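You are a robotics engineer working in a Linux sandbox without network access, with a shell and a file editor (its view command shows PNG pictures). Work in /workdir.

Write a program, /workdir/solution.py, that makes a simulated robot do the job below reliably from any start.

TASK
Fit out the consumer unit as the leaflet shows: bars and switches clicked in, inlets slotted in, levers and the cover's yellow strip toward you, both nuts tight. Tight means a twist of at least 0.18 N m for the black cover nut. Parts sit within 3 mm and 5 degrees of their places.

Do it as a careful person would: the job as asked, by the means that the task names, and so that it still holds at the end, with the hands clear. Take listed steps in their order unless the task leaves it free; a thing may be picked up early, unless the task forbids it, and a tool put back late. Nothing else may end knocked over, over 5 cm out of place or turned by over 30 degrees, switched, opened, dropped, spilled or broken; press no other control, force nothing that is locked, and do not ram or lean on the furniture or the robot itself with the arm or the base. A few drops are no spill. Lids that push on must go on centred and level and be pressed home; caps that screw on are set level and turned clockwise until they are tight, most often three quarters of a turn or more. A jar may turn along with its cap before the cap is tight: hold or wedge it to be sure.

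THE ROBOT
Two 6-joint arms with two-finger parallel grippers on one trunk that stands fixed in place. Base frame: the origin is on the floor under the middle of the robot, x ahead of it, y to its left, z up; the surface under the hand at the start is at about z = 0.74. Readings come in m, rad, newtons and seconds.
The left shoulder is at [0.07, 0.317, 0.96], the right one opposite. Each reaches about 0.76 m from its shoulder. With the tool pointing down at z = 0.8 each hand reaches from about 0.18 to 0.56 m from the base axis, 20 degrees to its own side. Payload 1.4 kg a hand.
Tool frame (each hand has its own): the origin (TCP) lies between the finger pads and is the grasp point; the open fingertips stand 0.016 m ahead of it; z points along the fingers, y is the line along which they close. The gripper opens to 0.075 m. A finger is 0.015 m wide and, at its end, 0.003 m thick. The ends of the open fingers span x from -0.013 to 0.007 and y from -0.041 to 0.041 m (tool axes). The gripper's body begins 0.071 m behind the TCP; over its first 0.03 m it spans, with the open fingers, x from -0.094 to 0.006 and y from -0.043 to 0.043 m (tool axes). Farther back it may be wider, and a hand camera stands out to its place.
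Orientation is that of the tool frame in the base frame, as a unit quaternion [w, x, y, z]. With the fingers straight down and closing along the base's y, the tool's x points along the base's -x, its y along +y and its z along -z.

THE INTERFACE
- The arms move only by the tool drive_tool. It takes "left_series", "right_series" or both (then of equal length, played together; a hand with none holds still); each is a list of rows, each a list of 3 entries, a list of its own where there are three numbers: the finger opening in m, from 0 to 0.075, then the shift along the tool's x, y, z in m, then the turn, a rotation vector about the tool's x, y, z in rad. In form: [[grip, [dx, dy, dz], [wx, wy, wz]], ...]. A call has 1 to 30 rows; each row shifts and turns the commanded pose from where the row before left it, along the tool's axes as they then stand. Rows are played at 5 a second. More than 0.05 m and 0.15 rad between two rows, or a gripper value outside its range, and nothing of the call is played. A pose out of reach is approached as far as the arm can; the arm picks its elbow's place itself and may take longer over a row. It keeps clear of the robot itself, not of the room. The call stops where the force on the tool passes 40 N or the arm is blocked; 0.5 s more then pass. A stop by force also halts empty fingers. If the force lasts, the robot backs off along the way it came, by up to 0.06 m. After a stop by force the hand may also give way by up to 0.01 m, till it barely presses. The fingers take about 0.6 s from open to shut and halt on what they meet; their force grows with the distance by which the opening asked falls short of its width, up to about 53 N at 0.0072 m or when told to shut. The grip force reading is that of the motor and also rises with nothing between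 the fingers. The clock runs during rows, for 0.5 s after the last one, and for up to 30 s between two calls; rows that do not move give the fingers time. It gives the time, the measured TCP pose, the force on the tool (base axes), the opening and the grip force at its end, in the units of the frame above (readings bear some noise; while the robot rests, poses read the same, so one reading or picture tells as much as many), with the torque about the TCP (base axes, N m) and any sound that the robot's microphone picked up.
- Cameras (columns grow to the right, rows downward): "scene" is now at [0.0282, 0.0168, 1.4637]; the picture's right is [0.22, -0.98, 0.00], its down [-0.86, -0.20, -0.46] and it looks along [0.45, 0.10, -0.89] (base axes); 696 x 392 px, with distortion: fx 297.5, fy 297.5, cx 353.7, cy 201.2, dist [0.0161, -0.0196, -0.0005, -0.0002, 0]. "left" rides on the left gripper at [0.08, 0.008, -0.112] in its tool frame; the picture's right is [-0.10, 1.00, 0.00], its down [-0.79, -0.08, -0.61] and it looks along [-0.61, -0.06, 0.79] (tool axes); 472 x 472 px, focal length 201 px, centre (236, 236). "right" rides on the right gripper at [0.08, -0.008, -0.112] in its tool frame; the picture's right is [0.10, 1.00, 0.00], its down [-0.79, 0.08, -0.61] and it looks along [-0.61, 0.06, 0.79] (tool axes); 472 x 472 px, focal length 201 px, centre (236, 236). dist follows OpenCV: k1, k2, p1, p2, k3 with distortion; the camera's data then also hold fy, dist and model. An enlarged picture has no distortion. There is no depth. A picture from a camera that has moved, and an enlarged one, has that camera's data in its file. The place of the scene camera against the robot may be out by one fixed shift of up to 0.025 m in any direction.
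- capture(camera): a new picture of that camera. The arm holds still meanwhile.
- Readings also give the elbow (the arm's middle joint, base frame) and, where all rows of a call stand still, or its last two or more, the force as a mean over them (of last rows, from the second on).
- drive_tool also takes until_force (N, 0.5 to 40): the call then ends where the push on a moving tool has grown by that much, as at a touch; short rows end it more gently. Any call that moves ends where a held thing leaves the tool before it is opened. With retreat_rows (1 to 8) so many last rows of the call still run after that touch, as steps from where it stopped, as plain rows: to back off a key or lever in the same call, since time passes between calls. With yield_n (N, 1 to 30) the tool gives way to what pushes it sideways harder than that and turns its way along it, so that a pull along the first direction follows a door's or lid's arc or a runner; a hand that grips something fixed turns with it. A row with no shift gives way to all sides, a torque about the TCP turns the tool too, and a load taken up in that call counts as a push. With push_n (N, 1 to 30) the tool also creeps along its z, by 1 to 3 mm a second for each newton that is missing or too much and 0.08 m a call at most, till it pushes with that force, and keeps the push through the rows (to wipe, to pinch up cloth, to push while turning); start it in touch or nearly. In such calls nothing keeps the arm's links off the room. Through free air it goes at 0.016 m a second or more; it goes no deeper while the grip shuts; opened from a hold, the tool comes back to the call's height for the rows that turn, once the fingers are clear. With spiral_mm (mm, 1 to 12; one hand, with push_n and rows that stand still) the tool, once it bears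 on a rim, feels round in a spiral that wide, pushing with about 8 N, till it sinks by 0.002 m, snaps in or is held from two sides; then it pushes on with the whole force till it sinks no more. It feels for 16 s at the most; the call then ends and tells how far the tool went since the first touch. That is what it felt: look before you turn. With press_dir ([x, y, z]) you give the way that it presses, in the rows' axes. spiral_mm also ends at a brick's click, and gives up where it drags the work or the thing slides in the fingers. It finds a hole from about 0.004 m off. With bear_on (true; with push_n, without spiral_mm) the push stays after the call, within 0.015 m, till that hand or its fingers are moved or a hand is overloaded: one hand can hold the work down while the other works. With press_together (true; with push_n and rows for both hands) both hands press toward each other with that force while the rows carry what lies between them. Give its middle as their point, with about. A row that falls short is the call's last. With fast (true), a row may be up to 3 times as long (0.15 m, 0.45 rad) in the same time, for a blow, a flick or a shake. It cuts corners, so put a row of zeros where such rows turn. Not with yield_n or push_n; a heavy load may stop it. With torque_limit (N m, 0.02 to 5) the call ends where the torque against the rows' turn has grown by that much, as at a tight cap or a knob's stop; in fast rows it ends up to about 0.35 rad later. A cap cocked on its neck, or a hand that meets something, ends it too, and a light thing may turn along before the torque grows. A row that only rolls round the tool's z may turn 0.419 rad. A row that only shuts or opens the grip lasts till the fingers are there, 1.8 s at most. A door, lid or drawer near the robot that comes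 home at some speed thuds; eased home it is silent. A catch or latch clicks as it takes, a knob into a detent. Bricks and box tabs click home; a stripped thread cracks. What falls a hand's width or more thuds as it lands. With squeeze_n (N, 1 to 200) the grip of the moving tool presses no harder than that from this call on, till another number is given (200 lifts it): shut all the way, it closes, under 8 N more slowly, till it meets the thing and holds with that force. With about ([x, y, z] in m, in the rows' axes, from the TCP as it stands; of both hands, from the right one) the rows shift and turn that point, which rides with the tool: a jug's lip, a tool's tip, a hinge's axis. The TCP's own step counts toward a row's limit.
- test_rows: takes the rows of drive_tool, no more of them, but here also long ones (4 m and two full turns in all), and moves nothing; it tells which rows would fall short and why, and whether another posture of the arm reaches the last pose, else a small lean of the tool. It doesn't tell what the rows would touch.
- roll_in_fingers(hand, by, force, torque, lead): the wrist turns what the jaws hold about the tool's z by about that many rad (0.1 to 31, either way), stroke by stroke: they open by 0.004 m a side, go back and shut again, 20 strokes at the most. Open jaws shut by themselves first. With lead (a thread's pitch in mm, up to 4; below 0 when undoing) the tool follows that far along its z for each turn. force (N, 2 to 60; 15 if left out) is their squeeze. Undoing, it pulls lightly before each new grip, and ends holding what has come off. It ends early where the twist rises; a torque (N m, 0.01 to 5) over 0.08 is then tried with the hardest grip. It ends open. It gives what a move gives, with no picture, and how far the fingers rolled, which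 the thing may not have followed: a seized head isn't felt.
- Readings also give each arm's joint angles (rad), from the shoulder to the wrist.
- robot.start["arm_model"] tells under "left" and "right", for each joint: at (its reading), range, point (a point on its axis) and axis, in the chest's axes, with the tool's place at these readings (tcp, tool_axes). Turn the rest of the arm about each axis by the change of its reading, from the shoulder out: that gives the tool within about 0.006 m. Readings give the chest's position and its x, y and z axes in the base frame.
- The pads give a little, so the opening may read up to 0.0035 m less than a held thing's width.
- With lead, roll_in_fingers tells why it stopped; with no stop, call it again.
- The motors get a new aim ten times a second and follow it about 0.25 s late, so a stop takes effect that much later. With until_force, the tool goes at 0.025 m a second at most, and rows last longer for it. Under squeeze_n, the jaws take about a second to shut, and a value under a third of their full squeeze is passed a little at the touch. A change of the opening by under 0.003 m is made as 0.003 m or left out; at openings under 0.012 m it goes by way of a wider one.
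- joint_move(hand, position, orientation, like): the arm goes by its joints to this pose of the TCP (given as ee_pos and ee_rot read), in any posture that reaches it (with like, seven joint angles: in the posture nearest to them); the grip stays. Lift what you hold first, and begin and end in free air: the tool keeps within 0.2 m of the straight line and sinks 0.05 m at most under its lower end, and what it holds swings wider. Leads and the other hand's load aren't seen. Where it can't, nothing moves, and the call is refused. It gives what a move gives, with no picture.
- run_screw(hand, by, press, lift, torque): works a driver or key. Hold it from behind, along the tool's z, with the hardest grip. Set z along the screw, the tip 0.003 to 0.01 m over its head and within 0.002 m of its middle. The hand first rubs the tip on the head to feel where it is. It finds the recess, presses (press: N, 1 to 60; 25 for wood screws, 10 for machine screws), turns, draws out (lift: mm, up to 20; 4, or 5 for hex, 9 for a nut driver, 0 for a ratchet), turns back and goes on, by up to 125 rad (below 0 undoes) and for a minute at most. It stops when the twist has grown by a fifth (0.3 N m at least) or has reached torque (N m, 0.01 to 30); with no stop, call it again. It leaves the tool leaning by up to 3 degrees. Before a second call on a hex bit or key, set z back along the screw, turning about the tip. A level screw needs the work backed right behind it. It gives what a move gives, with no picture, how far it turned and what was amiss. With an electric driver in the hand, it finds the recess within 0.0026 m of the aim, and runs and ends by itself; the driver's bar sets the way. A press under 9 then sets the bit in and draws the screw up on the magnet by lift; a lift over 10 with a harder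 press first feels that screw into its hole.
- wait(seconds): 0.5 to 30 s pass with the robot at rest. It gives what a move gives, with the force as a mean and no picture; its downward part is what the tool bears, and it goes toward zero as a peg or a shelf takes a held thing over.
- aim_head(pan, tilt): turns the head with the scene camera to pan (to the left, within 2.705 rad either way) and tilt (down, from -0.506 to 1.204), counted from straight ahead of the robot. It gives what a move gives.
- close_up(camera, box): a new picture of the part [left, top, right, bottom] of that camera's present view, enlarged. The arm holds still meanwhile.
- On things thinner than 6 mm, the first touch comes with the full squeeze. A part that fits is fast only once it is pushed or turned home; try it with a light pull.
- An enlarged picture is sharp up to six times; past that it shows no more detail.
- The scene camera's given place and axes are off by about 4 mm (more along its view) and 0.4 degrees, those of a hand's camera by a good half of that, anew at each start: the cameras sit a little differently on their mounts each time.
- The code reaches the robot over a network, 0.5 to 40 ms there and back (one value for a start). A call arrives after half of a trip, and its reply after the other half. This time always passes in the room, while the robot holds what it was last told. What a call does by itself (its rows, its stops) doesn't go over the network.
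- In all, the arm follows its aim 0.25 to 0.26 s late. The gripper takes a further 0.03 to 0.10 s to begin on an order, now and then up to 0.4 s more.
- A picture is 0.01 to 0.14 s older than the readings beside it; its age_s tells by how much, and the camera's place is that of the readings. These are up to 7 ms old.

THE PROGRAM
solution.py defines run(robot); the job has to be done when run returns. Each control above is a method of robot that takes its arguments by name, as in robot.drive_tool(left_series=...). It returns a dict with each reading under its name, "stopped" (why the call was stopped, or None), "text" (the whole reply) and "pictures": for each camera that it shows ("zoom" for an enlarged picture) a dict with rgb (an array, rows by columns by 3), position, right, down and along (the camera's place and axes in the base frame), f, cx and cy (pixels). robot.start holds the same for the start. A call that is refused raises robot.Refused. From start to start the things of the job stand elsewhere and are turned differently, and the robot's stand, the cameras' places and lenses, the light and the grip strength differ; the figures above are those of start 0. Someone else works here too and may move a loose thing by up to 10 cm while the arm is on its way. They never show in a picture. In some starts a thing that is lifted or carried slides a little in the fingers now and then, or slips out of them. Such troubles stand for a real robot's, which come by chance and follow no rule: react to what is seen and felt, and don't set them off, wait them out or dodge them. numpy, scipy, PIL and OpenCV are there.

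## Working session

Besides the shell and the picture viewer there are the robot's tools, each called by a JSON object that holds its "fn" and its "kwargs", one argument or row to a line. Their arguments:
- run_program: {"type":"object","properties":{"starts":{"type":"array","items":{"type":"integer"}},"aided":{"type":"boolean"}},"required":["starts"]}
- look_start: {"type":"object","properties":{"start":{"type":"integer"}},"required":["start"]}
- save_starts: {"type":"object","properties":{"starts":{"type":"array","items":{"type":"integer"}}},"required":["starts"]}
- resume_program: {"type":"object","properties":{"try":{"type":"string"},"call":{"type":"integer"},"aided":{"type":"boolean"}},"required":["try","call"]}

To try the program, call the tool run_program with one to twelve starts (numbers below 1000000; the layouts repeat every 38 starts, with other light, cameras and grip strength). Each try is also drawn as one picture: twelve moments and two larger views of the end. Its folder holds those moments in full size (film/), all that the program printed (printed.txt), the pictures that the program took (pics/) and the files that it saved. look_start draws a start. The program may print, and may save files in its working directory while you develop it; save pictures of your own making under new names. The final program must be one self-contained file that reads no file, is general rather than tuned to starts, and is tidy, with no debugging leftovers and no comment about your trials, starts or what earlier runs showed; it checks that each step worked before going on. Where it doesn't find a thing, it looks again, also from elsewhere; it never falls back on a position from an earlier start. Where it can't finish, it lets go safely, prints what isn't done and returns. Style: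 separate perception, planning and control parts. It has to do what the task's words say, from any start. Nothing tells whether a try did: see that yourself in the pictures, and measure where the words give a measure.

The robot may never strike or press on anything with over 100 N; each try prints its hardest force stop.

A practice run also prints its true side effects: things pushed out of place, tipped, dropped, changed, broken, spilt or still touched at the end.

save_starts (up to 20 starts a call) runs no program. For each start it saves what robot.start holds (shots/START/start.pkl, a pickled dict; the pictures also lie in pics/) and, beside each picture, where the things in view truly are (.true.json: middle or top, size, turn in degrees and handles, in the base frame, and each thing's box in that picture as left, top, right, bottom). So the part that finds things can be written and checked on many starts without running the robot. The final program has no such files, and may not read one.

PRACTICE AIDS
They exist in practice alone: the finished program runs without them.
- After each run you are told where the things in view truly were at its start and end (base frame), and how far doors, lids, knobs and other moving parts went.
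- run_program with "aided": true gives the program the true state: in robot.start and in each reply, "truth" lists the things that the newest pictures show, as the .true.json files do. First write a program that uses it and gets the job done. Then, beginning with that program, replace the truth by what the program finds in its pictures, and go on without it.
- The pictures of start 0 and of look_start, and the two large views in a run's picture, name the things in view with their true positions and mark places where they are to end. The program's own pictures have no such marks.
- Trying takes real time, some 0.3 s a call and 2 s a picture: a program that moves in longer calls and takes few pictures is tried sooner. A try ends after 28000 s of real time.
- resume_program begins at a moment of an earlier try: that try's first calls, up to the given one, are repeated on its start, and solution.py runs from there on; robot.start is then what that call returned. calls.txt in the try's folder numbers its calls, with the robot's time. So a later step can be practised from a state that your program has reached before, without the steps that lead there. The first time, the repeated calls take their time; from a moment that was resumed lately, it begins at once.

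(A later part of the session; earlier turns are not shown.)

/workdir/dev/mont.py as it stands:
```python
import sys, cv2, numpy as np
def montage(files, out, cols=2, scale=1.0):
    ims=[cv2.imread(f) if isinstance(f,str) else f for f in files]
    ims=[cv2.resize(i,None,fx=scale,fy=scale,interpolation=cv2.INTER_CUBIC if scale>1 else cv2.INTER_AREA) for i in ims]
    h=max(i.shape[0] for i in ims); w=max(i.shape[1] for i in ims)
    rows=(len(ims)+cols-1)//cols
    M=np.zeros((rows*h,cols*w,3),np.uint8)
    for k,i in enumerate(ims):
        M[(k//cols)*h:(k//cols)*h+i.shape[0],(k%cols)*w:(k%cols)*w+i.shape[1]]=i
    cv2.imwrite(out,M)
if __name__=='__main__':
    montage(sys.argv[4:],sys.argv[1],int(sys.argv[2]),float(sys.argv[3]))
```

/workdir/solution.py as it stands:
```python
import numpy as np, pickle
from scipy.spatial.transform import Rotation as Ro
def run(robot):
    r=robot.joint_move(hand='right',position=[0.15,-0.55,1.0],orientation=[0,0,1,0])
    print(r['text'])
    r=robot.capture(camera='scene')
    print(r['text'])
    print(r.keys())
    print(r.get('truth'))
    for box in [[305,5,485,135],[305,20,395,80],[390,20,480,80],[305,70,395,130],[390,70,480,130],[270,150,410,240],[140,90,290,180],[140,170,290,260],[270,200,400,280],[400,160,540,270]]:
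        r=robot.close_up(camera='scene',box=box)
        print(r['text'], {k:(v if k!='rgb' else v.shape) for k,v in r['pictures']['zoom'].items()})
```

```bash
mkdir -p /workdir/dev/src; cd /workdir; cat > dev/src/a_geom.py <<'EOF'
"""Fits out a consumer unit with two arms: bars, inlets, switches, cover and nuts.

The file has five parts: geometry, models of the things, perception, planning, control.
Poses are 4 x 4 matrices; lengths are in metres unless a model table says millimetres.
"""
import itertools

import cv2
import numpy as np
from scipy.spatial.transform import Rotation

# ======================================================================================
# Geometry and arm kinematics
# ======================================================================================

DEG = np.pi / 180
MM = 1e-3
EX, EY, EZ = np.eye(3)
HANDS = ("left", "right")
TABLE_Z = 0.74


def unit(v):
    v = np.asarray(v, float)
    return v / np.maximum(np.linalg.norm(v, axis=-1, keepdims=True), 1e-12)


def rot(vector):
    return Rotation.from_rotvec(np.array(vector, float)).as_matrix()


def rotvec(matrix):
    return Rotation.from_matrix(matrix[..., :3, :3]).as_rotvec()


def pose(position=(0, 0, 0), rotation=np.eye(3)):
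    position, rotation = np.asarray(position, float), np.asarray(rotation, float)
    T = np.zeros(np.broadcast_shapes(position.shape[:-1], rotation.shape[:-2]) + (4, 4))
    T[..., :3, :3], T[..., :3, 3], T[..., 3, 3] = rotation, position, 1
    return T


def inv(T):
    R = np.swapaxes(T[..., :3, :3], -1, -2)
    return pose(-(R @ T[..., :3, 3:])[..., 0], R)


def apply(T, points):
    return np.asarray(points, float) @ T[:3, :3].T + T[:3, 3]


def shifted(T, shift):
    """T moved by a vector that is given in the outer frame."""
    return pose(shift) @ T


def turned(T, vector, about=None):
    """T turned by a rotation vector about a point, both given in the outer frame."""
    about = T[:3, 3] if about is None else np.asarray(about, float)
    R = rot(vector)
    return pose(about - R @ about, R) @ T


def between(A, B, fractions):
    """Poses on the straight way from A to B."""
    s = np.asarray(fractions, float)[..., None]
    turn = rotvec(B[:3, :3] @ A[:3, :3].T)
    return pose(A[:3, 3] + s * (B[:3, 3] - A[:3, 3]), rot(s * turn) @ A[:3, :3])


def gap(A, B):
    """Distance and angle between two poses."""
    return (float(np.linalg.norm(A[:3, 3] - B[:3, 3])),
            float(np.linalg.norm(rotvec(A[:3, :3] @ B[:3, :3].T))))


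def wrap(angle):
    return (angle + np.pi) % (2 * np.pi) - np.pi


class Kinematics:
    """Closed-form kinematics of one arm, for whole arrays of poses or joint angles at once.

    The six angles are: swing, shoulder, elbow, wrist pitch, wrist yaw, roll. With all of them
    at zero the upper arm is upright, and forearm and tool point ahead.
    """
    SHOULDER_OUT, UPPER, FORE, FORE_UP, WRIST = 0.02, 0.264, 0.245, 0.06, 0.074
    WRIST_IN_TOOL = np.array([-0.044, 0.0, -0.1663])
    TOOL_AT_ZERO = np.array([[0.0, 0, 1], [0, 1, 0], [-1, 0, 0]])
    JOINTS = [0, 1, 3, 4, 5, 6]
    READING_AT_ZERO = np.array([0, 0, np.pi / 2, 0, np.pi / 2, 0])

    def __init__(self, hand, arm_model, chest):
        self.sign = np.array([-1, 1, 1, 1, 1, -1] if hand == "left" else [1, 1, 1, 1, -1, 1])
        points = np.array(arm_model["point"]) + chest
        self.root = np.array([points[0, 0], points[0, 1], points[1, 2]])
        ends = self.from_reading(np.array(arm_model["range"]).T)
        self.low, self.high = ends.min(0), ends.max(0)

    def from_reading(self, reading):
        return (np.asarray(reading)[..., self.JOINTS] - self.READING_AT_ZERO) * self.sign

    def chain(self, q):
        """Points on the six joints, their axes, and the tool's pose."""
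        q = np.asarray(q, float)
        axes_at_zero = (EZ, EY, EY, EY, EZ, EX)
        links = (self.SHOULDER_OUT * EX, self.UPPER * EZ, self.FORE * EX + self.FORE_UP * EZ,
                 self.WRIST * EX, 0 * EX, -self.TOOL_AT_ZERO @ self.WRIST_IN_TOOL)
        R = np.broadcast_to(np.eye(3), q.shape[:-1] + (3, 3))
        p = np.broadcast_to(self.root, q.shape[:-1] + (3,))
        points, axes = [], []
        for j in range(6):
            points.append(p)
            axes.append(R @ axes_at_zero[j])
            R = R @ rot(q[..., j, None].reshape(-1, 1) * axes_at_zero[j]).reshape(R.shape)
            p = p + R @ links[j]
        return np.stack(points, -2), np.stack(axes, -2), pose(p, R @ self.TOOL_AT_ZERO)

    def forward(self, q):
        return self.chain(q)[2]

    def jacobian(self, q):
        """Shift and turn of the tool for a unit turn of each joint."""
        points, axes, T = self.chain(q)
        return np.vstack([np.cross(axes, T[:3, 3] - points).T, axes.T])

    def inverse(self, T):
        """Joint angles for tool poses, and how far (rad) they keep from the nearest limit."""
        R = T[..., :3, :3]
        wrist = T[..., :3, 3] + R @ self.WRIST_IN_TOOL - self.root
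        swing = np.arctan2(wrist[..., 1], wrist[..., 0])
        zero = np.zeros_like(swing)
        out = np.stack([np.cos(swing), np.sin(swing), zero], -1)
        side = np.stack([-np.sin(swing), np.cos(swing), zero], -1)
        z = R[..., 2]
        pitch = np.arctan2(-z[..., 2], (z * out).sum(-1))
        yaw = np.arcsin(np.clip((z * side).sum(-1), -1, 1))
        down = -(out * np.sin(pitch)[..., None] + EZ * np.cos(pitch)[..., None])
        roll = np.arctan2(-(R[..., 1] * down).sum(-1), (R[..., 0] * down).sum(-1))
        r = np.hypot(wrist[..., 0], wrist[..., 1]) - self.SHOULDER_OUT - self.WRIST * np.cos(pitch)
        h = wrist[..., 2] + self.WRIST * np.sin(pitch)
        fore = np.hypot(self.FORE, self.FORE_UP)
        cosine = (r * r + h * h - self.UPPER ** 2 - fore ** 2) / (2 * self.UPPER * fore)
        bend = np.arccos(np.clip(cosine, -1, 1))
        shoulder = np.arctan2(r, h) - np.arctan2(fore * np.sin(bend), self.UPPER + fore * np.cos(bend))
        elbow = bend - np.pi / 2 + np.arctan2(self.FORE_UP, self.FORE)
        q = np.stack([swing, shoulder, elbow, wrap(pitch - shoulder - elbow), yaw, roll], -1)
        room = np.minimum(np.minimum(q - self.low, self.high - q).min(-1), bend / 2)
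        return q, np.where(np.abs(cosine) <= 1, room, np.minimum(room, 1 - np.abs(cosine)))
EOF
cat > dev/explib.py <<'EOF'

import time, pickle
def read_pose(r,h):
    w,x,y,z=r[h+'_ee_rot']
    return pose(r[h+'_ee_pos'],Rotation.from_quat([x,y,z,w]).as_matrix())
def quat(T):
    x,y,z,w=Rotation.from_matrix(T[:3,:3]).as_quat(); return [float(w),float(x),float(y),float(z)]
DOWN=np.diag([-1.,1,-1])
def jm(robot,h,T):
    return robot.joint_move(hand=h,position=[float(v) for v in T[:3,3]],orientation=quat(T))
def kins(robot):
    return {h:Kinematics(h,robot.start['arm_model'][h],np.array(robot.start['chest position'])) for h in HANDS}
def park_pose(K,h):
    s=1 if h=='left' else -1
    return K[h].forward([s*115*DEG,0.05,0.2,1.3,0,0])
def savepics(name,L):
    out=[]
    for tag,p in L:
        p=dict(p); p['png']=cv2.imencode('.png',p.pop('rgb'))[1]; out.append((tag,p))
    pickle.dump(out,open(name,'wb'))
EOF
cat > dev/exp1.py <<'EOF'

def run(robot):
    K=kins(robot)
    t=time.time()
    for h in HANDS:
        r=jm(robot,h,park_pose(K,h))
    r=robot.aim_head(pan=0,tilt=1.05)
    print('t',time.time()-t, list(r.get('pictures',{}).keys()))
    L=[]
    p=robot.capture(camera='scene')['pictures']['scene']; L.append(('scene',p))
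    print('t',time.time()-t)
    R=np.array([p['right'],p['down'],p['along']])
    P=np.array([[x,y,z] for x in (0.13,0.88) for y in (-0.68,0.72) for z in (0.74,0.81)])
    c=(P-p['position'])@R.T; uv=c[:,:2]/c[:,2:]*p['f']+[p['cx'],p['cy']]
    lo=np.maximum(uv.min(0),0); hi=np.minimum(uv.max(0),[696,392]); print(lo,hi)
    xs=np.linspace(lo[0],hi[0],5); ys=np.linspace(lo[1],hi[1],4)
    for j in range(3):
        for i in range(4):
            z=robot.close_up(camera='scene',box=[int(xs[i]),int(ys[j]),int(xs[i+1]),int(ys[j+1])])
            L.append(('tile',z['pictures']['zoom']))
    print(z['text'],'t',time.time()-t)
    savepics('scene.pkl',L)
    import os; print(os.getcwd(), os.cpu_count())
    t=time.time(); a=np.random.rand(1000,1000); [a@a for _ in range(5)]; print('mm',time.time()-t)
    t=time.time(); s=0
    for i in range(3000000): s+=i
    print('py',time.time()-t)
    t=time.time()
    r=robot.drive_tool(left_series=[[0.05,[0,0,0.001],[0,0,0]]])
    print('drive',time.time()-t,r['text'],list(r.keys()),list(r['pictures'].keys()))
EOF
cat dev/src/a_geom.py dev/explib.py dev/exp1.py > solution.py; python3 - <<'EOF'
exec(open('/workdir/solution.py').read())
d=pickle.load(open('/workdir/shots/0/start.pkl','rb'))
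for h in HANDS:
    K=Kinematics(h,d['arm_model'][h],np.array(d['chest position']))
    q=K.from_reading(d[h+'_joint angles']); print(q,gap(K.forward(q),read_pose(d,h)),K.low,K.high)
    Q=np.random.uniform(K.low,K.high,(1000,6))*0.5; q2,m=K.inverse(K.forward(Q)); print(np.percentile(abs(q2-Q).max(1),[50,90,95]))
t=time.time(); a=np.random.rand(1000,1000); [a@a for _ in range(5)]; print('mm',time.time()-t)
def f():
    t=time.time(); s=0
    for i in range(3000000): s+=i
    print('py',time.time()-t)
f()
EOF
```

```text
[1.031      0.019      0.22820367 1.33       0.01720367 1.028     ] (0.0006333906482326343, 0.001732116715621798) [-3.01942    -1.53589    -1.53588633 -1.53589    -1.53588633 -2.05949   ] [2.58309    2.05949    1.48353367 1.53589    1.53589367 2.05949   ]
[5.55111512e-16 1.94289029e-15 4.99600361e-15]
[ 0.911       0.593      -0.54479633  1.51        0.01379633  0.908     ] (0.0007639315846968993, 0.004092802930540162) [-2.58309    -1.53589    -1.53588633 -1.53589    -1.53589367 -2.05949   ] [3.01942    2.05949    1.48353367 1.53589    1.53588633 2.05949   ]
[6.66133815e-16 2.55351296e-15 3.14159265e+00]
mm 0.10220789909362793
py 0.07736611366271973
```

{"fn": "run_program", "kwargs": {
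  "starts": [0,1,2]
}}

```text
start 0: the program ran to its end; ended at 7 s after 17 calls; force stops 0; side effects: none; picture: runs/005_start0/film.png
truly, at the start (base frame, m): cable inlet middle [0.425, 0.303, 0.758], turned 15.0 degrees; cable inlet middle [0.506, -0.029, 0.758], turned -53.0 degrees; cable inlet middle [0.258, 0.074, 0.758], turned -127.0 degrees; cable inlet middle [0.305, 0.14, 0.758], turned -113.0 degrees; white front cover middle [0.497, -0.259, 0.763], turned 166.0 degrees; red main switch middle [0.189, 0.457, 0.758], turned 89.0 degrees; blue earth leakage switch middle [0.651, 0.478, 0.758], turned 16.0 degrees; narrow circuit breaker middle [0.495, 0.404, 0.776], turned -50.0 degrees; narrow circuit breaker middle [0.344, 0.549, 0.776], turned -86.0 degrees; narrow circuit breaker middle [0.303, 0.475, 0.776], turned -78.0 degrees; blue earth leakage switch middle [0.537, 0.286, 0.758], turned -164.0 degrees; narrow circuit breaker middle [0.334, 0.437, 0.776], turned -79.0 degrees; narrow circuit breaker middle [0.35, 0.391, 0.776], turned -83.0 degrees; narrow circuit breaker middle [0.279, 0.309, 0.776], turned -94.0 degrees; green earth bar middle [0.189, 0.551, 0.746], turned -145.0 degrees; blue neutral bar middle [0.451, 0.605, 0.746], turned -13.0 degrees
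truly, at the end (base frame, m): cable inlet middle [0.425, 0.303, 0.758], turned 15.0 degrees; cable inlet middle [0.506, -0.029, 0.758], turned -53.0 degrees; cable inlet middle [0.258, 0.074, 0.758], turned -127.0 degrees; cable inlet middle [0.305, 0.14, 0.758], turned -113.0 degrees; white front cover middle [0.497, -0.259, 0.763], turned 166.0 degrees; red main switch middle [0.189, 0.457, 0.758], turned 89.0 degrees; blue earth leakage switch middle [0.651, 0.478, 0.758], turned 16.0 degrees; narrow circuit breaker middle [0.495, 0.404, 0.776], turned -50.0 degrees; narrow circuit breaker middle [0.344, 0.549, 0.776], turned -86.0 degrees; narrow circuit breaker middle [0.303, 0.475, 0.776], turned -78.0 degrees; blue earth leakage switch middle [0.537, 0.286, 0.758], turned -164.0 degrees; narrow circuit breaker middle [0.334, 0.437, 0.776], turned -79.0 degrees; narrow circuit breaker middle [0.35, 0.391, 0.776], turned -83.0 degrees; narrow circuit breaker middle [0.279, 0.309, 0.776], turned -94.0 degrees; green earth bar middle [0.189, 0.551, 0.746], turned -145.0 degrees; blue neutral bar middle [0.451, 0.605, 0.746], turned -13.0 degrees
t 2.5544893741607666 []
t 3.239511013031006
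[ 6.59438517 78.6918457 ] [680.95766737 323.4570417 ]
3.99 times; it has an f, cx and cy of its own t 7.464486122131348
/workdir/runs/005_start0 2
mm 0.16899681091308594
py 0.09047341346740723
drive 0.4983222484588623 clock: 6.9
left_ee_pos: [-0.0443, 0.5215, 0.9798]
left_ee_rot: [-0.002, 0.841, -0.542, -0.011]
left_wrist_force: [1.3, -0.4, -0.5]
left_ft_torque: [-0.02, 0.03, -0.02]
left_gripper_width: 0.05
left_gripper_force: 0.0
left_joint angles: [-2.004, 0.045, 0.0, 1.777, 1.299, 1.58, -0.007]
left_elbow: [0.047, 0.329, 1.224]
right_ee_pos: [-0.043, -0.5198, 0.9758]
right_ee_rot: [-0.006, 0.844, 0.537, 0.001]
right_wrist_force: [-0.5, 0.7, -0.6]
right_ft_torque: [0.05, 0.05, -0.01]
right_gripper_width: 0.0751
right_gripper_force: 0.0
right_joint angles: [-2.004, 0.061, 0.0, 1.78, 1.307, 1.58, 0.005]
right_elbow: [0.045, -0.3328, 1.224]
left joints allow a turn about the tool's z of: [2.094, -2.094]
chest position: [0.0, -0.0001, 0.9602]
chest axes: [[1.0, 0.0, 0.0], [0.0, 1.0, 0.0], [0.0, 0.0, 1.0]]
head pan, tilt: [-0.002, 1.051] ['stopped', 'text', 'clock', 'left_ee_pos', 'left_ee_rot', 'left_wrist_force', 'left_ft_torque', 'left_gripper_width', 'left_gripper_force', 'left_joint angles', 'left_elbow', 'right_ee_pos', 'right_ee_rot', 'right_wrist_force', 'right_ft_torque', 'right_gripper_width', 'right_gripper_force', 'right_joint angles', 'right_elbow', "left joints allow a turn about the tool's z of", 'chest position', 'chest axes', 'head pan, tilt', 'pictures'] []

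start 1: the program ran to its end; ended at 7 s after 17 calls; force stops 0; side effects: none; picture: runs/005_start1/film.png
truly, at the start (base frame, m): cable inlet middle [0.284, -0.128, 0.758], turned 36.0 degrees; cable inlet middle [0.33, 0.034, 0.758], turned -116.0 degrees; cable inlet middle [0.291, -0.05, 0.758], turned -121.0 degrees; cable inlet middle [0.28, 0.126, 0.758], turned 31.0 degrees; white front cover middle [0.416, -0.488, 0.763], turned -41.0 degrees; red main switch middle [0.472, 0.44, 0.758], turned 33.0 degrees; blue earth leakage switch middle [0.564, 0.279, 0.758], turned -79.0 degrees; narrow circuit breaker middle [0.545, 0.075, 0.776], turned -115.0 degrees; narrow circuit breaker middle [0.433, 0.315, 0.776], turned -108.0 degrees; narrow circuit breaker middle [0.446, 0.271, 0.776], turned -94.0 degrees; blue earth leakage switch middle [0.611, 0.386, 0.758], turned -174.0 degrees; narrow circuit breaker middle [0.445, 0.232, 0.776], turned -102.0 degrees; narrow circuit breaker middle [0.502, 0.152, 0.776], turned -83.0 degrees; narrow circuit breaker middle [0.412, 0.107, 0.776], turned -105.0 degrees; green earth bar middle [0.646, 0.226, 0.746], turned 25.0 degrees; blue neutral bar middle [0.348, 0.266, 0.746], turned 163.0 degrees
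truly, at the end (base frame, m): cable inlet middle [0.284, -0.128, 0.758], turned 36.0 degrees; cable inlet middle [0.33, 0.034, 0.758], turned -116.0 degrees; cable inlet middle [0.291, -0.05, 0.758], turned -121.0 degrees; cable inlet middle [0.28, 0.126, 0.758], turned 31.0 degrees; white front cover middle [0.416, -0.488, 0.763], turned -41.0 degrees; red main switch middle [0.472, 0.44, 0.758], turned 33.0 degrees; blue earth leakage switch middle [0.564, 0.279, 0.758], turned -79.0 degrees; narrow circuit breaker middle [0.545, 0.075, 0.776], turned -115.0 degrees; narrow circuit breaker middle [0.433, 0.315, 0.776], turned -108.0 degrees; narrow circuit breaker middle [0.446, 0.271, 0.776], turned -94.0 degrees; blue earth leakage switch middle [0.611, 0.386, 0.758], turned -174.0 degrees; narrow circuit breaker middle [0.445, 0.232, 0.776], turned -102.0 degrees; narrow circuit breaker middle [0.502, 0.152, 0.776], turned -83.0 degrees; narrow circuit breaker middle [0.412, 0.107, 0.776], turned -105.0 degrees; green earth bar middle [0.646, 0.226, 0.746], turned 25.0 degrees; blue neutral bar middle [0.348, 0.266, 0.746], turned 163.0 degrees
t 2.8395984172821045 []
t 3.461695909500122
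[14.51592933 81.74780855] [673.76088419 320.7516995 ]
4.06 times; it has an f, cx and cy of its own t 7.482630491256714
/workdir/runs/005_start1 2
mm 0.14902949333190918
py 0.12492966651916504
drive 0.48790812492370605 clock: 6.8
left_ee_pos: [-0.0441, 0.5214, 0.9796]
left_ee_rot: [-0.004, 0.84, -0.542, -0.011]
left_wrist_force: [0.2, -2.3, 0.5]
left_ft_torque: [0.02, 0.03, -0.06]
left_gripper_width: 0.0499
left_gripper_force: 0.1
left_joint angles: [-2.005, 0.042, 0.0, 1.78, 1.297, 1.574, -0.01]
left_elbow: [0.0468, 0.328, 1.224]
right_ee_pos: [-0.0461, -0.5267, 0.9787]
right_ee_rot: [0.003, 0.844, 0.536, -0.013]
right_wrist_force: [-0.7, -2.9, 0.7]
right_ft_torque: [-0.04, 0.06, -0.01]
right_gripper_width: 0.075
right_gripper_force: 0.0
right_joint angles: [-2.004, 0.061, 0.0, 1.765, 1.292, 1.581, 0.005]
right_elbow: [0.0451, -0.333, 1.2241]
left joints allow a turn about the tool's z of: [2.094, -2.094]
chest position: [0.0001, -0.0, 0.9601]
chest axes: [[1.0, 0.0, 0.0], [0.0, 1.0, 0.0], [0.0, 0.0, 1.0]]
head pan, tilt: [0.0, 1.049] ['stopped', 'text', 'clock', 'left_ee_pos', 'left_ee_rot', 'left_wrist_force', 'left_ft_torque', 'left_gripper_width', 'left_gripper_force', 'left_joint angles', 'left_elbow', 'right_ee_pos', 'right_ee_rot', 'right_wrist_force', 'right_ft_torque', 'right_gripper_width', 'right_gripper_force', 'right_joint angles', 'right_elbow', "left joints allow a turn about the tool's z of", 'chest position', 'chest axes', 'head pan, tilt', 'pictures'] []

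start 2: the program ran to its end; ended at 7 s after 17 calls; force stops 0; side effects: none; picture: runs/005_start2/film.png
truly, at the start (base frame, m): cable inlet middle [0.368, -0.059, 0.758], turned 119.0 degrees; cable inlet middle [0.408, 0.007, 0.758], turned 50.0 degrees; cable inlet middle [0.347, 0.044, 0.758], turned -38.0 degrees; cable inlet middle [0.361, -0.202, 0.758], turned -34.0 degrees; white front cover middle [0.449, -0.42, 0.763], turned 157.0 degrees; red main switch middle [0.683, 0.314, 0.758], turned -88.0 degrees; blue earth leakage switch middle [0.817, 0.262, 0.758], turned 5.0 degrees; narrow circuit breaker middle [0.69, 0.111, 0.776], turned -67.0 degrees; narrow circuit breaker middle [0.51, 0.39, 0.776], turned -82.0 degrees; narrow circuit breaker middle [0.478, 0.337, 0.776], turned -92.0 degrees; blue earth leakage switch middle [0.629, 0.223, 0.776], turned -100.0 degrees; narrow circuit breaker middle [0.403, 0.215, 0.776], turned -93.0 degrees; narrow circuit breaker middle [0.535, 0.278, 0.776], turned -85.0 degrees; narrow circuit breaker middle [0.541, 0.182, 0.776], turned -105.0 degrees; green earth bar middle [0.366, 0.3, 0.746], turned 165.0 degrees; blue neutral bar middle [0.539, 0.468, 0.746], turned 114.0 degrees
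truly, at the end (base frame, m): cable inlet middle [0.368, -0.059, 0.758], turned 119.0 degrees; cable inlet middle [0.408, 0.007, 0.758], turned 50.0 degrees; cable inlet middle [0.347, 0.044, 0.758], turned -38.0 degrees; cable inlet middle [0.361, -0.202, 0.758], turned -34.0 degrees; white front cover middle [0.449, -0.42, 0.763], turned 157.0 degrees; red main switch middle [0.683, 0.314, 0.758], turned -88.0 degrees; blue earth leakage switch middle [0.817, 0.262, 0.758], turned 5.0 degrees; narrow circuit breaker middle [0.69, 0.111, 0.776], turned -67.0 degrees; narrow circuit breaker middle [0.51, 0.39, 0.776], turned -82.0 degrees; narrow circuit breaker middle [0.478, 0.337, 0.776], turned -92.0 degrees; blue earth leakage switch middle [0.629, 0.223, 0.776], turned -100.0 degrees; narrow circuit breaker middle [0.403, 0.215, 0.776], turned -93.0 degrees; narrow circuit breaker middle [0.535, 0.278, 0.776], turned -85.0 degrees; narrow circuit breaker middle [0.541, 0.182, 0.776], turned -105.0 degrees; green earth bar middle [0.366, 0.3, 0.746], turned 165.0 degrees; blue neutral bar middle [0.539, 0.468, 0.746], turned 114.0 degrees
t 2.6795120239257812 []
t 3.4017441272735596
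[20.58410835 83.02925462] [668.406827   317.84357823]
4.14 times; it has an f, cx and cy of its own t 7.47274112701416
/workdir/runs/005_start2 2
mm 0.16365766525268555
py 0.09015941619873047
drive 0.534268856048584 clock: 6.9
left_ee_pos: [-0.0451, 0.5238, 0.9787]
left_ee_rot: [-0.002, 0.841, -0.541, -0.007]
left_wrist_force: [-0.6, 2.1, 1.6]
left_ft_torque: [-0.07, -0.01, -0.03]
left_gripper_width: 0.05
left_gripper_force: 0.1
left_joint angles: [-2.005, 0.059, 0.0, 1.766, 1.302, 1.576, -0.005]
left_elbow: [0.045, 0.3319, 1.2241]
right_ee_pos: [-0.047, -0.5277, 0.9829]
right_ee_rot: [0.011, 0.844, 0.536, -0.023]
right_wrist_force: [1.3, 0.3, 0.7]
right_ft_torque: [-0.05, 0.09, -0.04]
right_gripper_width: 0.0749
right_gripper_force: 0.1
right_joint angles: [-2.005, 0.042, 0.0, 1.765, 1.285, 1.578, 0.003]
right_elbow: [0.0469, -0.328, 1.2238]
left joints allow a turn about the tool's z of: [2.094, -2.094]
chest position: [-0.0001, 0.0001, 0.96]
chest axes: [[1.0, 0.0, 0.0], [0.0, 1.0, 0.0], [0.0, 0.0, 1.0]]
head pan, tilt: [0.0, 1.051] ['stopped', 'text', 'clock', 'left_ee_pos', 'left_ee_rot', 'left_wrist_force', 'left_ft_torque', 'left_gripper_width', 'left_gripper_force', 'left_joint angles', 'left_elbow', 'right_ee_pos', 'right_ee_rot', 'right_wrist_force', 'right_ft_torque', 'right_gripper_width', 'right_gripper_force', 'right_joint angles', 'right_elbow', "left joints allow a turn about the tool's z of", 'chest position', 'chest axes', 'head pan, tilt', 'pictures'] []
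```

```bash
cd /workdir; ls -la --time-style=full-iso runs/*/ | grep -v "^d" | tail -30
```

```text
runs/004_start0/:
total 892
-rw-r--r-- 1 agent agent    208 1970-01-01 00:00:00.000000000 +0000 calls.txt
-rw-r--r-- 1 agent agent 887748 1970-01-01 00:00:00.000000000 +0000 film.png
-rw-r--r-- 1 agent agent   6274 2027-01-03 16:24:27.018564022 +0000 printed.txt
-rw-r--r-- 1 agent agent    641 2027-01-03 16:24:19.481658634 +0000 solution.py

runs/005_start0/:
total 4980
-rw-r--r-- 1 agent agent     302 1970-01-01 00:00:00.000000000 +0000 calls.txt
-rw-r--r-- 1 agent agent  977060 1970-01-01 00:00:00.000000000 +0000 film.png
-rw-r--r-- 1 agent agent    1541 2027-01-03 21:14:44.419900320 +0000 printed.txt
-rw-r--r-- 1 agent agent 4083528 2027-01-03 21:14:43.658658139 +0000 scene.pkl
-rw-r--r-- 1 agent agent    8225 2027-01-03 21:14:35.553586148 +0000 solution.py

runs/005_start1/:
total 5364
-rw-r--r-- 1 agent agent     302 1970-01-01 00:00:00.000000000 +0000 calls.txt
-rw-r--r-- 1 agent agent  953924 1970-01-01 00:00:00.000000000 +0000 film.png
-rw-r--r-- 1 agent agent    1542 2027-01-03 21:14:44.991896472 +0000 printed.txt
-rw-r--r-- 1 agent agent 4501286 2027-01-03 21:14:44.228897656 +0000 scene.pkl
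-rw-r--r-- 1 agent agent    8225 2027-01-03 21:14:36.108725056 +0000 solution.py

runs/005_start2/:
total 5912
-rw-r--r-- 1 agent agent     302 1970-01-01 00:00:00.000000000 +0000 calls.txt
-rw-r--r-- 1 agent agent 1004468 1970-01-01 00:00:00.000000000 +0000 film.png
-rw-r--r-- 1 agent agent    1543 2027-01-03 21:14:45.049991579 +0000 printed.txt
-rw-r--r-- 1 agent agent 5008670 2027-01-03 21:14:44.260835183 +0000 scene.pkl
-rw-r--r-- 1 agent agent    8225 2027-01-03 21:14:36.160213252 +0000 solution.py
```

```bash
cd /workdir; mkdir -p data; for s in 0 1 2; do cp runs/005_start$s/scene.pkl data/scene_$s.pkl; done; cat > dev/exp2.py <<'EOF'

def zoom_at(robot,p,P,half):
    R=np.array([p['right'],p['down'],p['along']])
    c=(np.array(P)-p['position'])@R.T; u,v=c[:2]/c[2]*p['f']+[p['cx'],p['cy']]
    w=half*p['f']/c[2]
    return robot.close_up(camera='scene',box=[int(u-w),int(v-w*0.56),int(u+w),int(v+w*0.56)])['pictures']['zoom']
def run(robot):
    K=kins(robot)
    jm(robot,'left',park_pose(K,'left'))
    robot.aim_head(pan=0,tilt=0.6)
    p=robot.capture(camera='scene')['pictures']['scene']
    L=[]
    P=np.array([0.42,0.04,1.10]); v=unit(P-[0,0.04,0]-p['position'])
    z=EY; log=[]
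    for name,x in [('side',np.cross(v,z)),('front',v),('side2',-np.cross(v,z)),('back',-v)]:
        T=pose(P,np.column_stack([x,np.cross(z,x),z]))
        q,m=K['right'].inverse(T); print(name,np.round(m,2))
        if m<0: continue
        jm(robot,'right',T)
        for g in (0.075,0.0):
            r=robot.drive_tool(right_series=[[g,[0,0,0],[0,0,0]]])
            L.append(((name,g,read_pose(r,'right')),zoom_at(robot,p,P-0.08*z,0.21)))
            L.append(((name,g,read_pose(r,'right')),zoom_at(robot,p,P-0.03*z-0.02*x,0.1)))
            if name=='side':
                L.append((('hand',g,read_pose(r,'right')),robot.capture(camera='right')['pictures']['right']))
                L.append((('hand',g,read_pose(r,'right')),robot.close_up(camera='right',box=[146,130,326,310])['pictures']['zoom']))
    L.append((('all',0,read_pose(r,'right')),robot.capture(camera='scene')['pictures']['scene']))
    savepics('grip.pkl',L)
EOF
cat dev/src/a_geom.py dev/explib.py dev/exp2.py > solution.py
```

```text
(no output)
```

{"fn": "run_program", "kwargs": {
  "starts": [21]
}}

```text
start 21: the program ran to its end; ended at 10 s after 18 calls; force stops 0; side effects: none; picture: runs/006_start21/film.png
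truly, at the start (base frame, m): cable inlet middle [0.301, -0.112, 0.758], turned -14.0 degrees; cable inlet middle [0.421, 0.297, 0.758], turned -144.0 degrees; cable inlet middle [0.364, -0.114, 0.758], turned 162.0 degrees; cable inlet middle [0.403, 0.005, 0.758], turned 53.0 degrees; white front cover middle [0.51, -0.457, 0.763], turned 83.0 degrees; red main switch middle [0.763, 0.368, 0.758], turned 65.0 degrees; blue earth leakage switch middle [0.671, 0.283, 0.776], turned -101.0 degrees; narrow circuit breaker middle [0.65, 0.173, 0.776], turned -108.0 degrees; narrow circuit breaker middle [0.604, 0.357, 0.776], turned -99.0 degrees; narrow circuit breaker middle [0.562, 0.31, 0.776], turned -106.0 degrees; blue earth leakage switch middle [0.654, 0.089, 0.758], turned 147.0 degrees; narrow circuit breaker middle [0.541, 0.255, 0.776], turned -82.0 degrees; narrow circuit breaker middle [0.372, 0.141, 0.776], turned -66.0 degrees; narrow circuit breaker middle [0.472, 0.151, 0.776], turned -92.0 degrees; green earth bar middle [0.291, 0.066, 0.746], turned 94.0 degrees; blue neutral bar middle [0.461, 0.474, 0.746], turned -85.0 degrees
truly, at the end (base frame, m): cable inlet middle [0.421, 0.297, 0.758], turned -144.0 degrees; cable inlet middle [0.403, 0.005, 0.758], turned 53.0 degrees; white front cover middle [0.51, -0.457, 0.763], turned 83.0 degrees; red main switch middle [0.763, 0.368, 0.758], turned 65.0 degrees; blue earth leakage switch middle [0.671, 0.283, 0.776], turned -101.0 degrees; narrow circuit breaker middle [0.65, 0.173, 0.776], turned -108.0 degrees; narrow circuit breaker middle [0.604, 0.357, 0.776], turned -99.0 degrees; narrow circuit breaker middle [0.562, 0.31, 0.776], turned -106.0 degrees; blue earth leakage switch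 middle [0.654, 0.089, 0.758], turned 147.0 degrees; narrow circuit breaker middle [0.541, 0.255, 0.776], turned -82.0 degrees; narrow circuit breaker middle [0.372, 0.141, 0.776], turned -66.0 degrees; narrow circuit breaker middle [0.472, 0.151, 0.776], turned -92.0 degrees; green earth bar middle [0.291, 0.066, 0.746], turned 94.0 degrees; blue neutral bar middle [0.461, 0.474, 0.746], turned -85.0 degrees; blue neutral bar middle [0.344, 0.026, 0.746], turned 98.0 degrees; black cover nut middle [0.577, 0.426, 0.753], turned 116.0 degrees
side -0.23
front 0.45
side2 0.38
back -0.37
```

```bash
cd /workdir; cp runs/006_start21/grip.pkl data/grip1.pkl; cat > dev/util.py <<'EOF'
import pickle, cv2, numpy as np, sys
sys.path.insert(0,'/workdir/dev')
from mont import montage
np.set_printoptions(precision=4,suppress=True,linewidth=160)
def load(f):
    L=pickle.load(open(f,'rb'))
    for t,p in L: p['rgb']=cv2.imdecode(p.pop('png'),1)
    return L
def bgr(p): return np.ascontiguousarray(p['rgb'][:,:,::-1])
EOF
cd dev; python3 -c "
from util import *
L=load('../data/grip1.pkl'); montage([bgr(L[i][1]) for i in (0,1,3,4,5,8)],'/tmp/a.png',2,1.2)"
```

```text
(no output)
```

View /tmp/a.png

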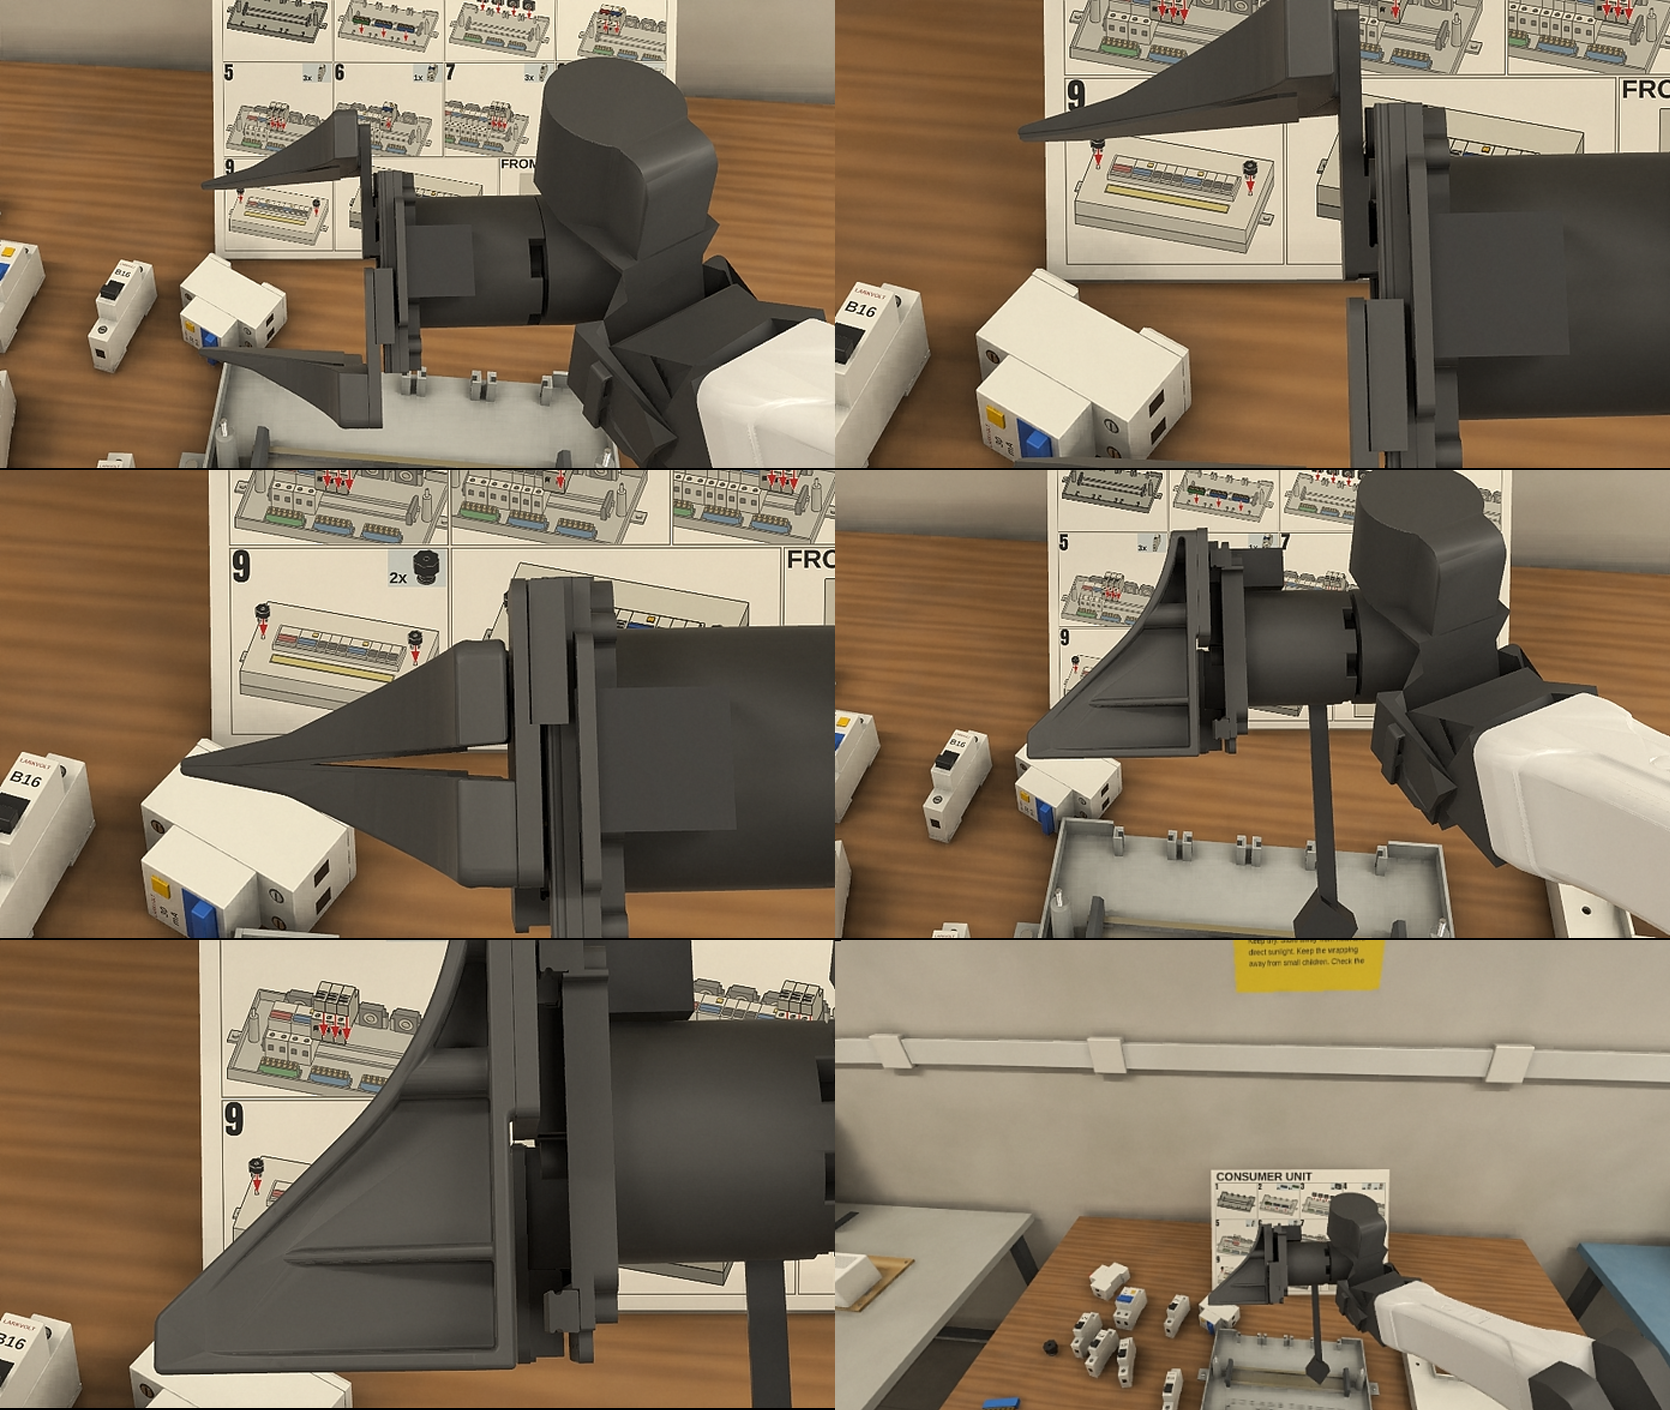

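```bash
cd /workdir/dev; cat >> util.py <<'EOF'
def proj(p,P):
    R=np.array([p['right'],p['down'],p['along']]); c=(np.asarray(P)-p['position'])@R.T
    return c[...,:2]/c[...,2:]*p['f']+[p['cx'],p['cy']]
def rectify(p,O,U,V,ur,vr,s=5,step=10,off=0.5):
    us=np.arange(ur[0],ur[1],1/s); vs=np.arange(vr[1],vr[0],-1/s)
    P=np.array(O)+us[None,:,None]*1e-3*np.array(U)+vs[:,None,None]*1e-3*np.array(V)
    uv=(proj(p,P)-off).astype(np.float32); im=cv2.remap(bgr(p),uv[...,0],uv[...,1],cv2.INTER_CUBIC)
    im=(255*(im/255.)**0.7).astype(np.uint8); o=im.copy()
    for u in range(int(np.ceil(ur[0]/step))*step,ur[1],step):
        x=int((u-ur[0])*s); cv2.line(o,(x,0),(x,o.shape[0]),(0,255,255) if u else (0,0,255),1)
    for v in range(int(np.ceil(vr[0]/step))*step,vr[1],step):
        y=int((vr[1]-v)*s); cv2.line(o,(0,y),(o.shape[1],y),(0,255,255) if v else (0,0,255),1)
    o=cv2.addWeighted(o,0.35,im,0.65,0)
    for u in range(int(np.ceil(ur[0]/step))*step,ur[1],step*(1 if s*step>35 else 2)): cv2.putText(o,str(u),(int((u-ur[0])*s),12),0,0.4,(255,255,255),1)
    for v in range(int(np.ceil(vr[0]/step))*step,vr[1],step): cv2.putText(o,str(v),(0,int((vr[1]-v)*s)),0,0.4,(255,255,255),1)
    return o
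EOF
python3 -c "
from util import *
L=load('../data/grip1.pkl')
def r(i,o,u,v,ur,vr,s):
    (n,g,T),p=L[i]; return rectify(p,T[:3,3]+T[:3,:3]@o,T[:3,:3]@u,T[:3,:3]@v,ur,vr,s)
ims=[r(6,[0,0,0],[0,0,-1],[-1,0,0],(-30,260),(-120,120),3),r(7,[0,0,0],[0,0,-1],[-1,0,0],(-30,120),(-20,100),6),r(0,[-0.01,0,0],[0,0,-1],[0,1,0],(-30,260),(-120,120),3),r(3,[0.0,0,0],[0,0,-1],[0,1,0],(-30,120),(-60,60),6)]
montage(ims,'/tmp/a.png',2,1)"
```

```text
(no output)
```

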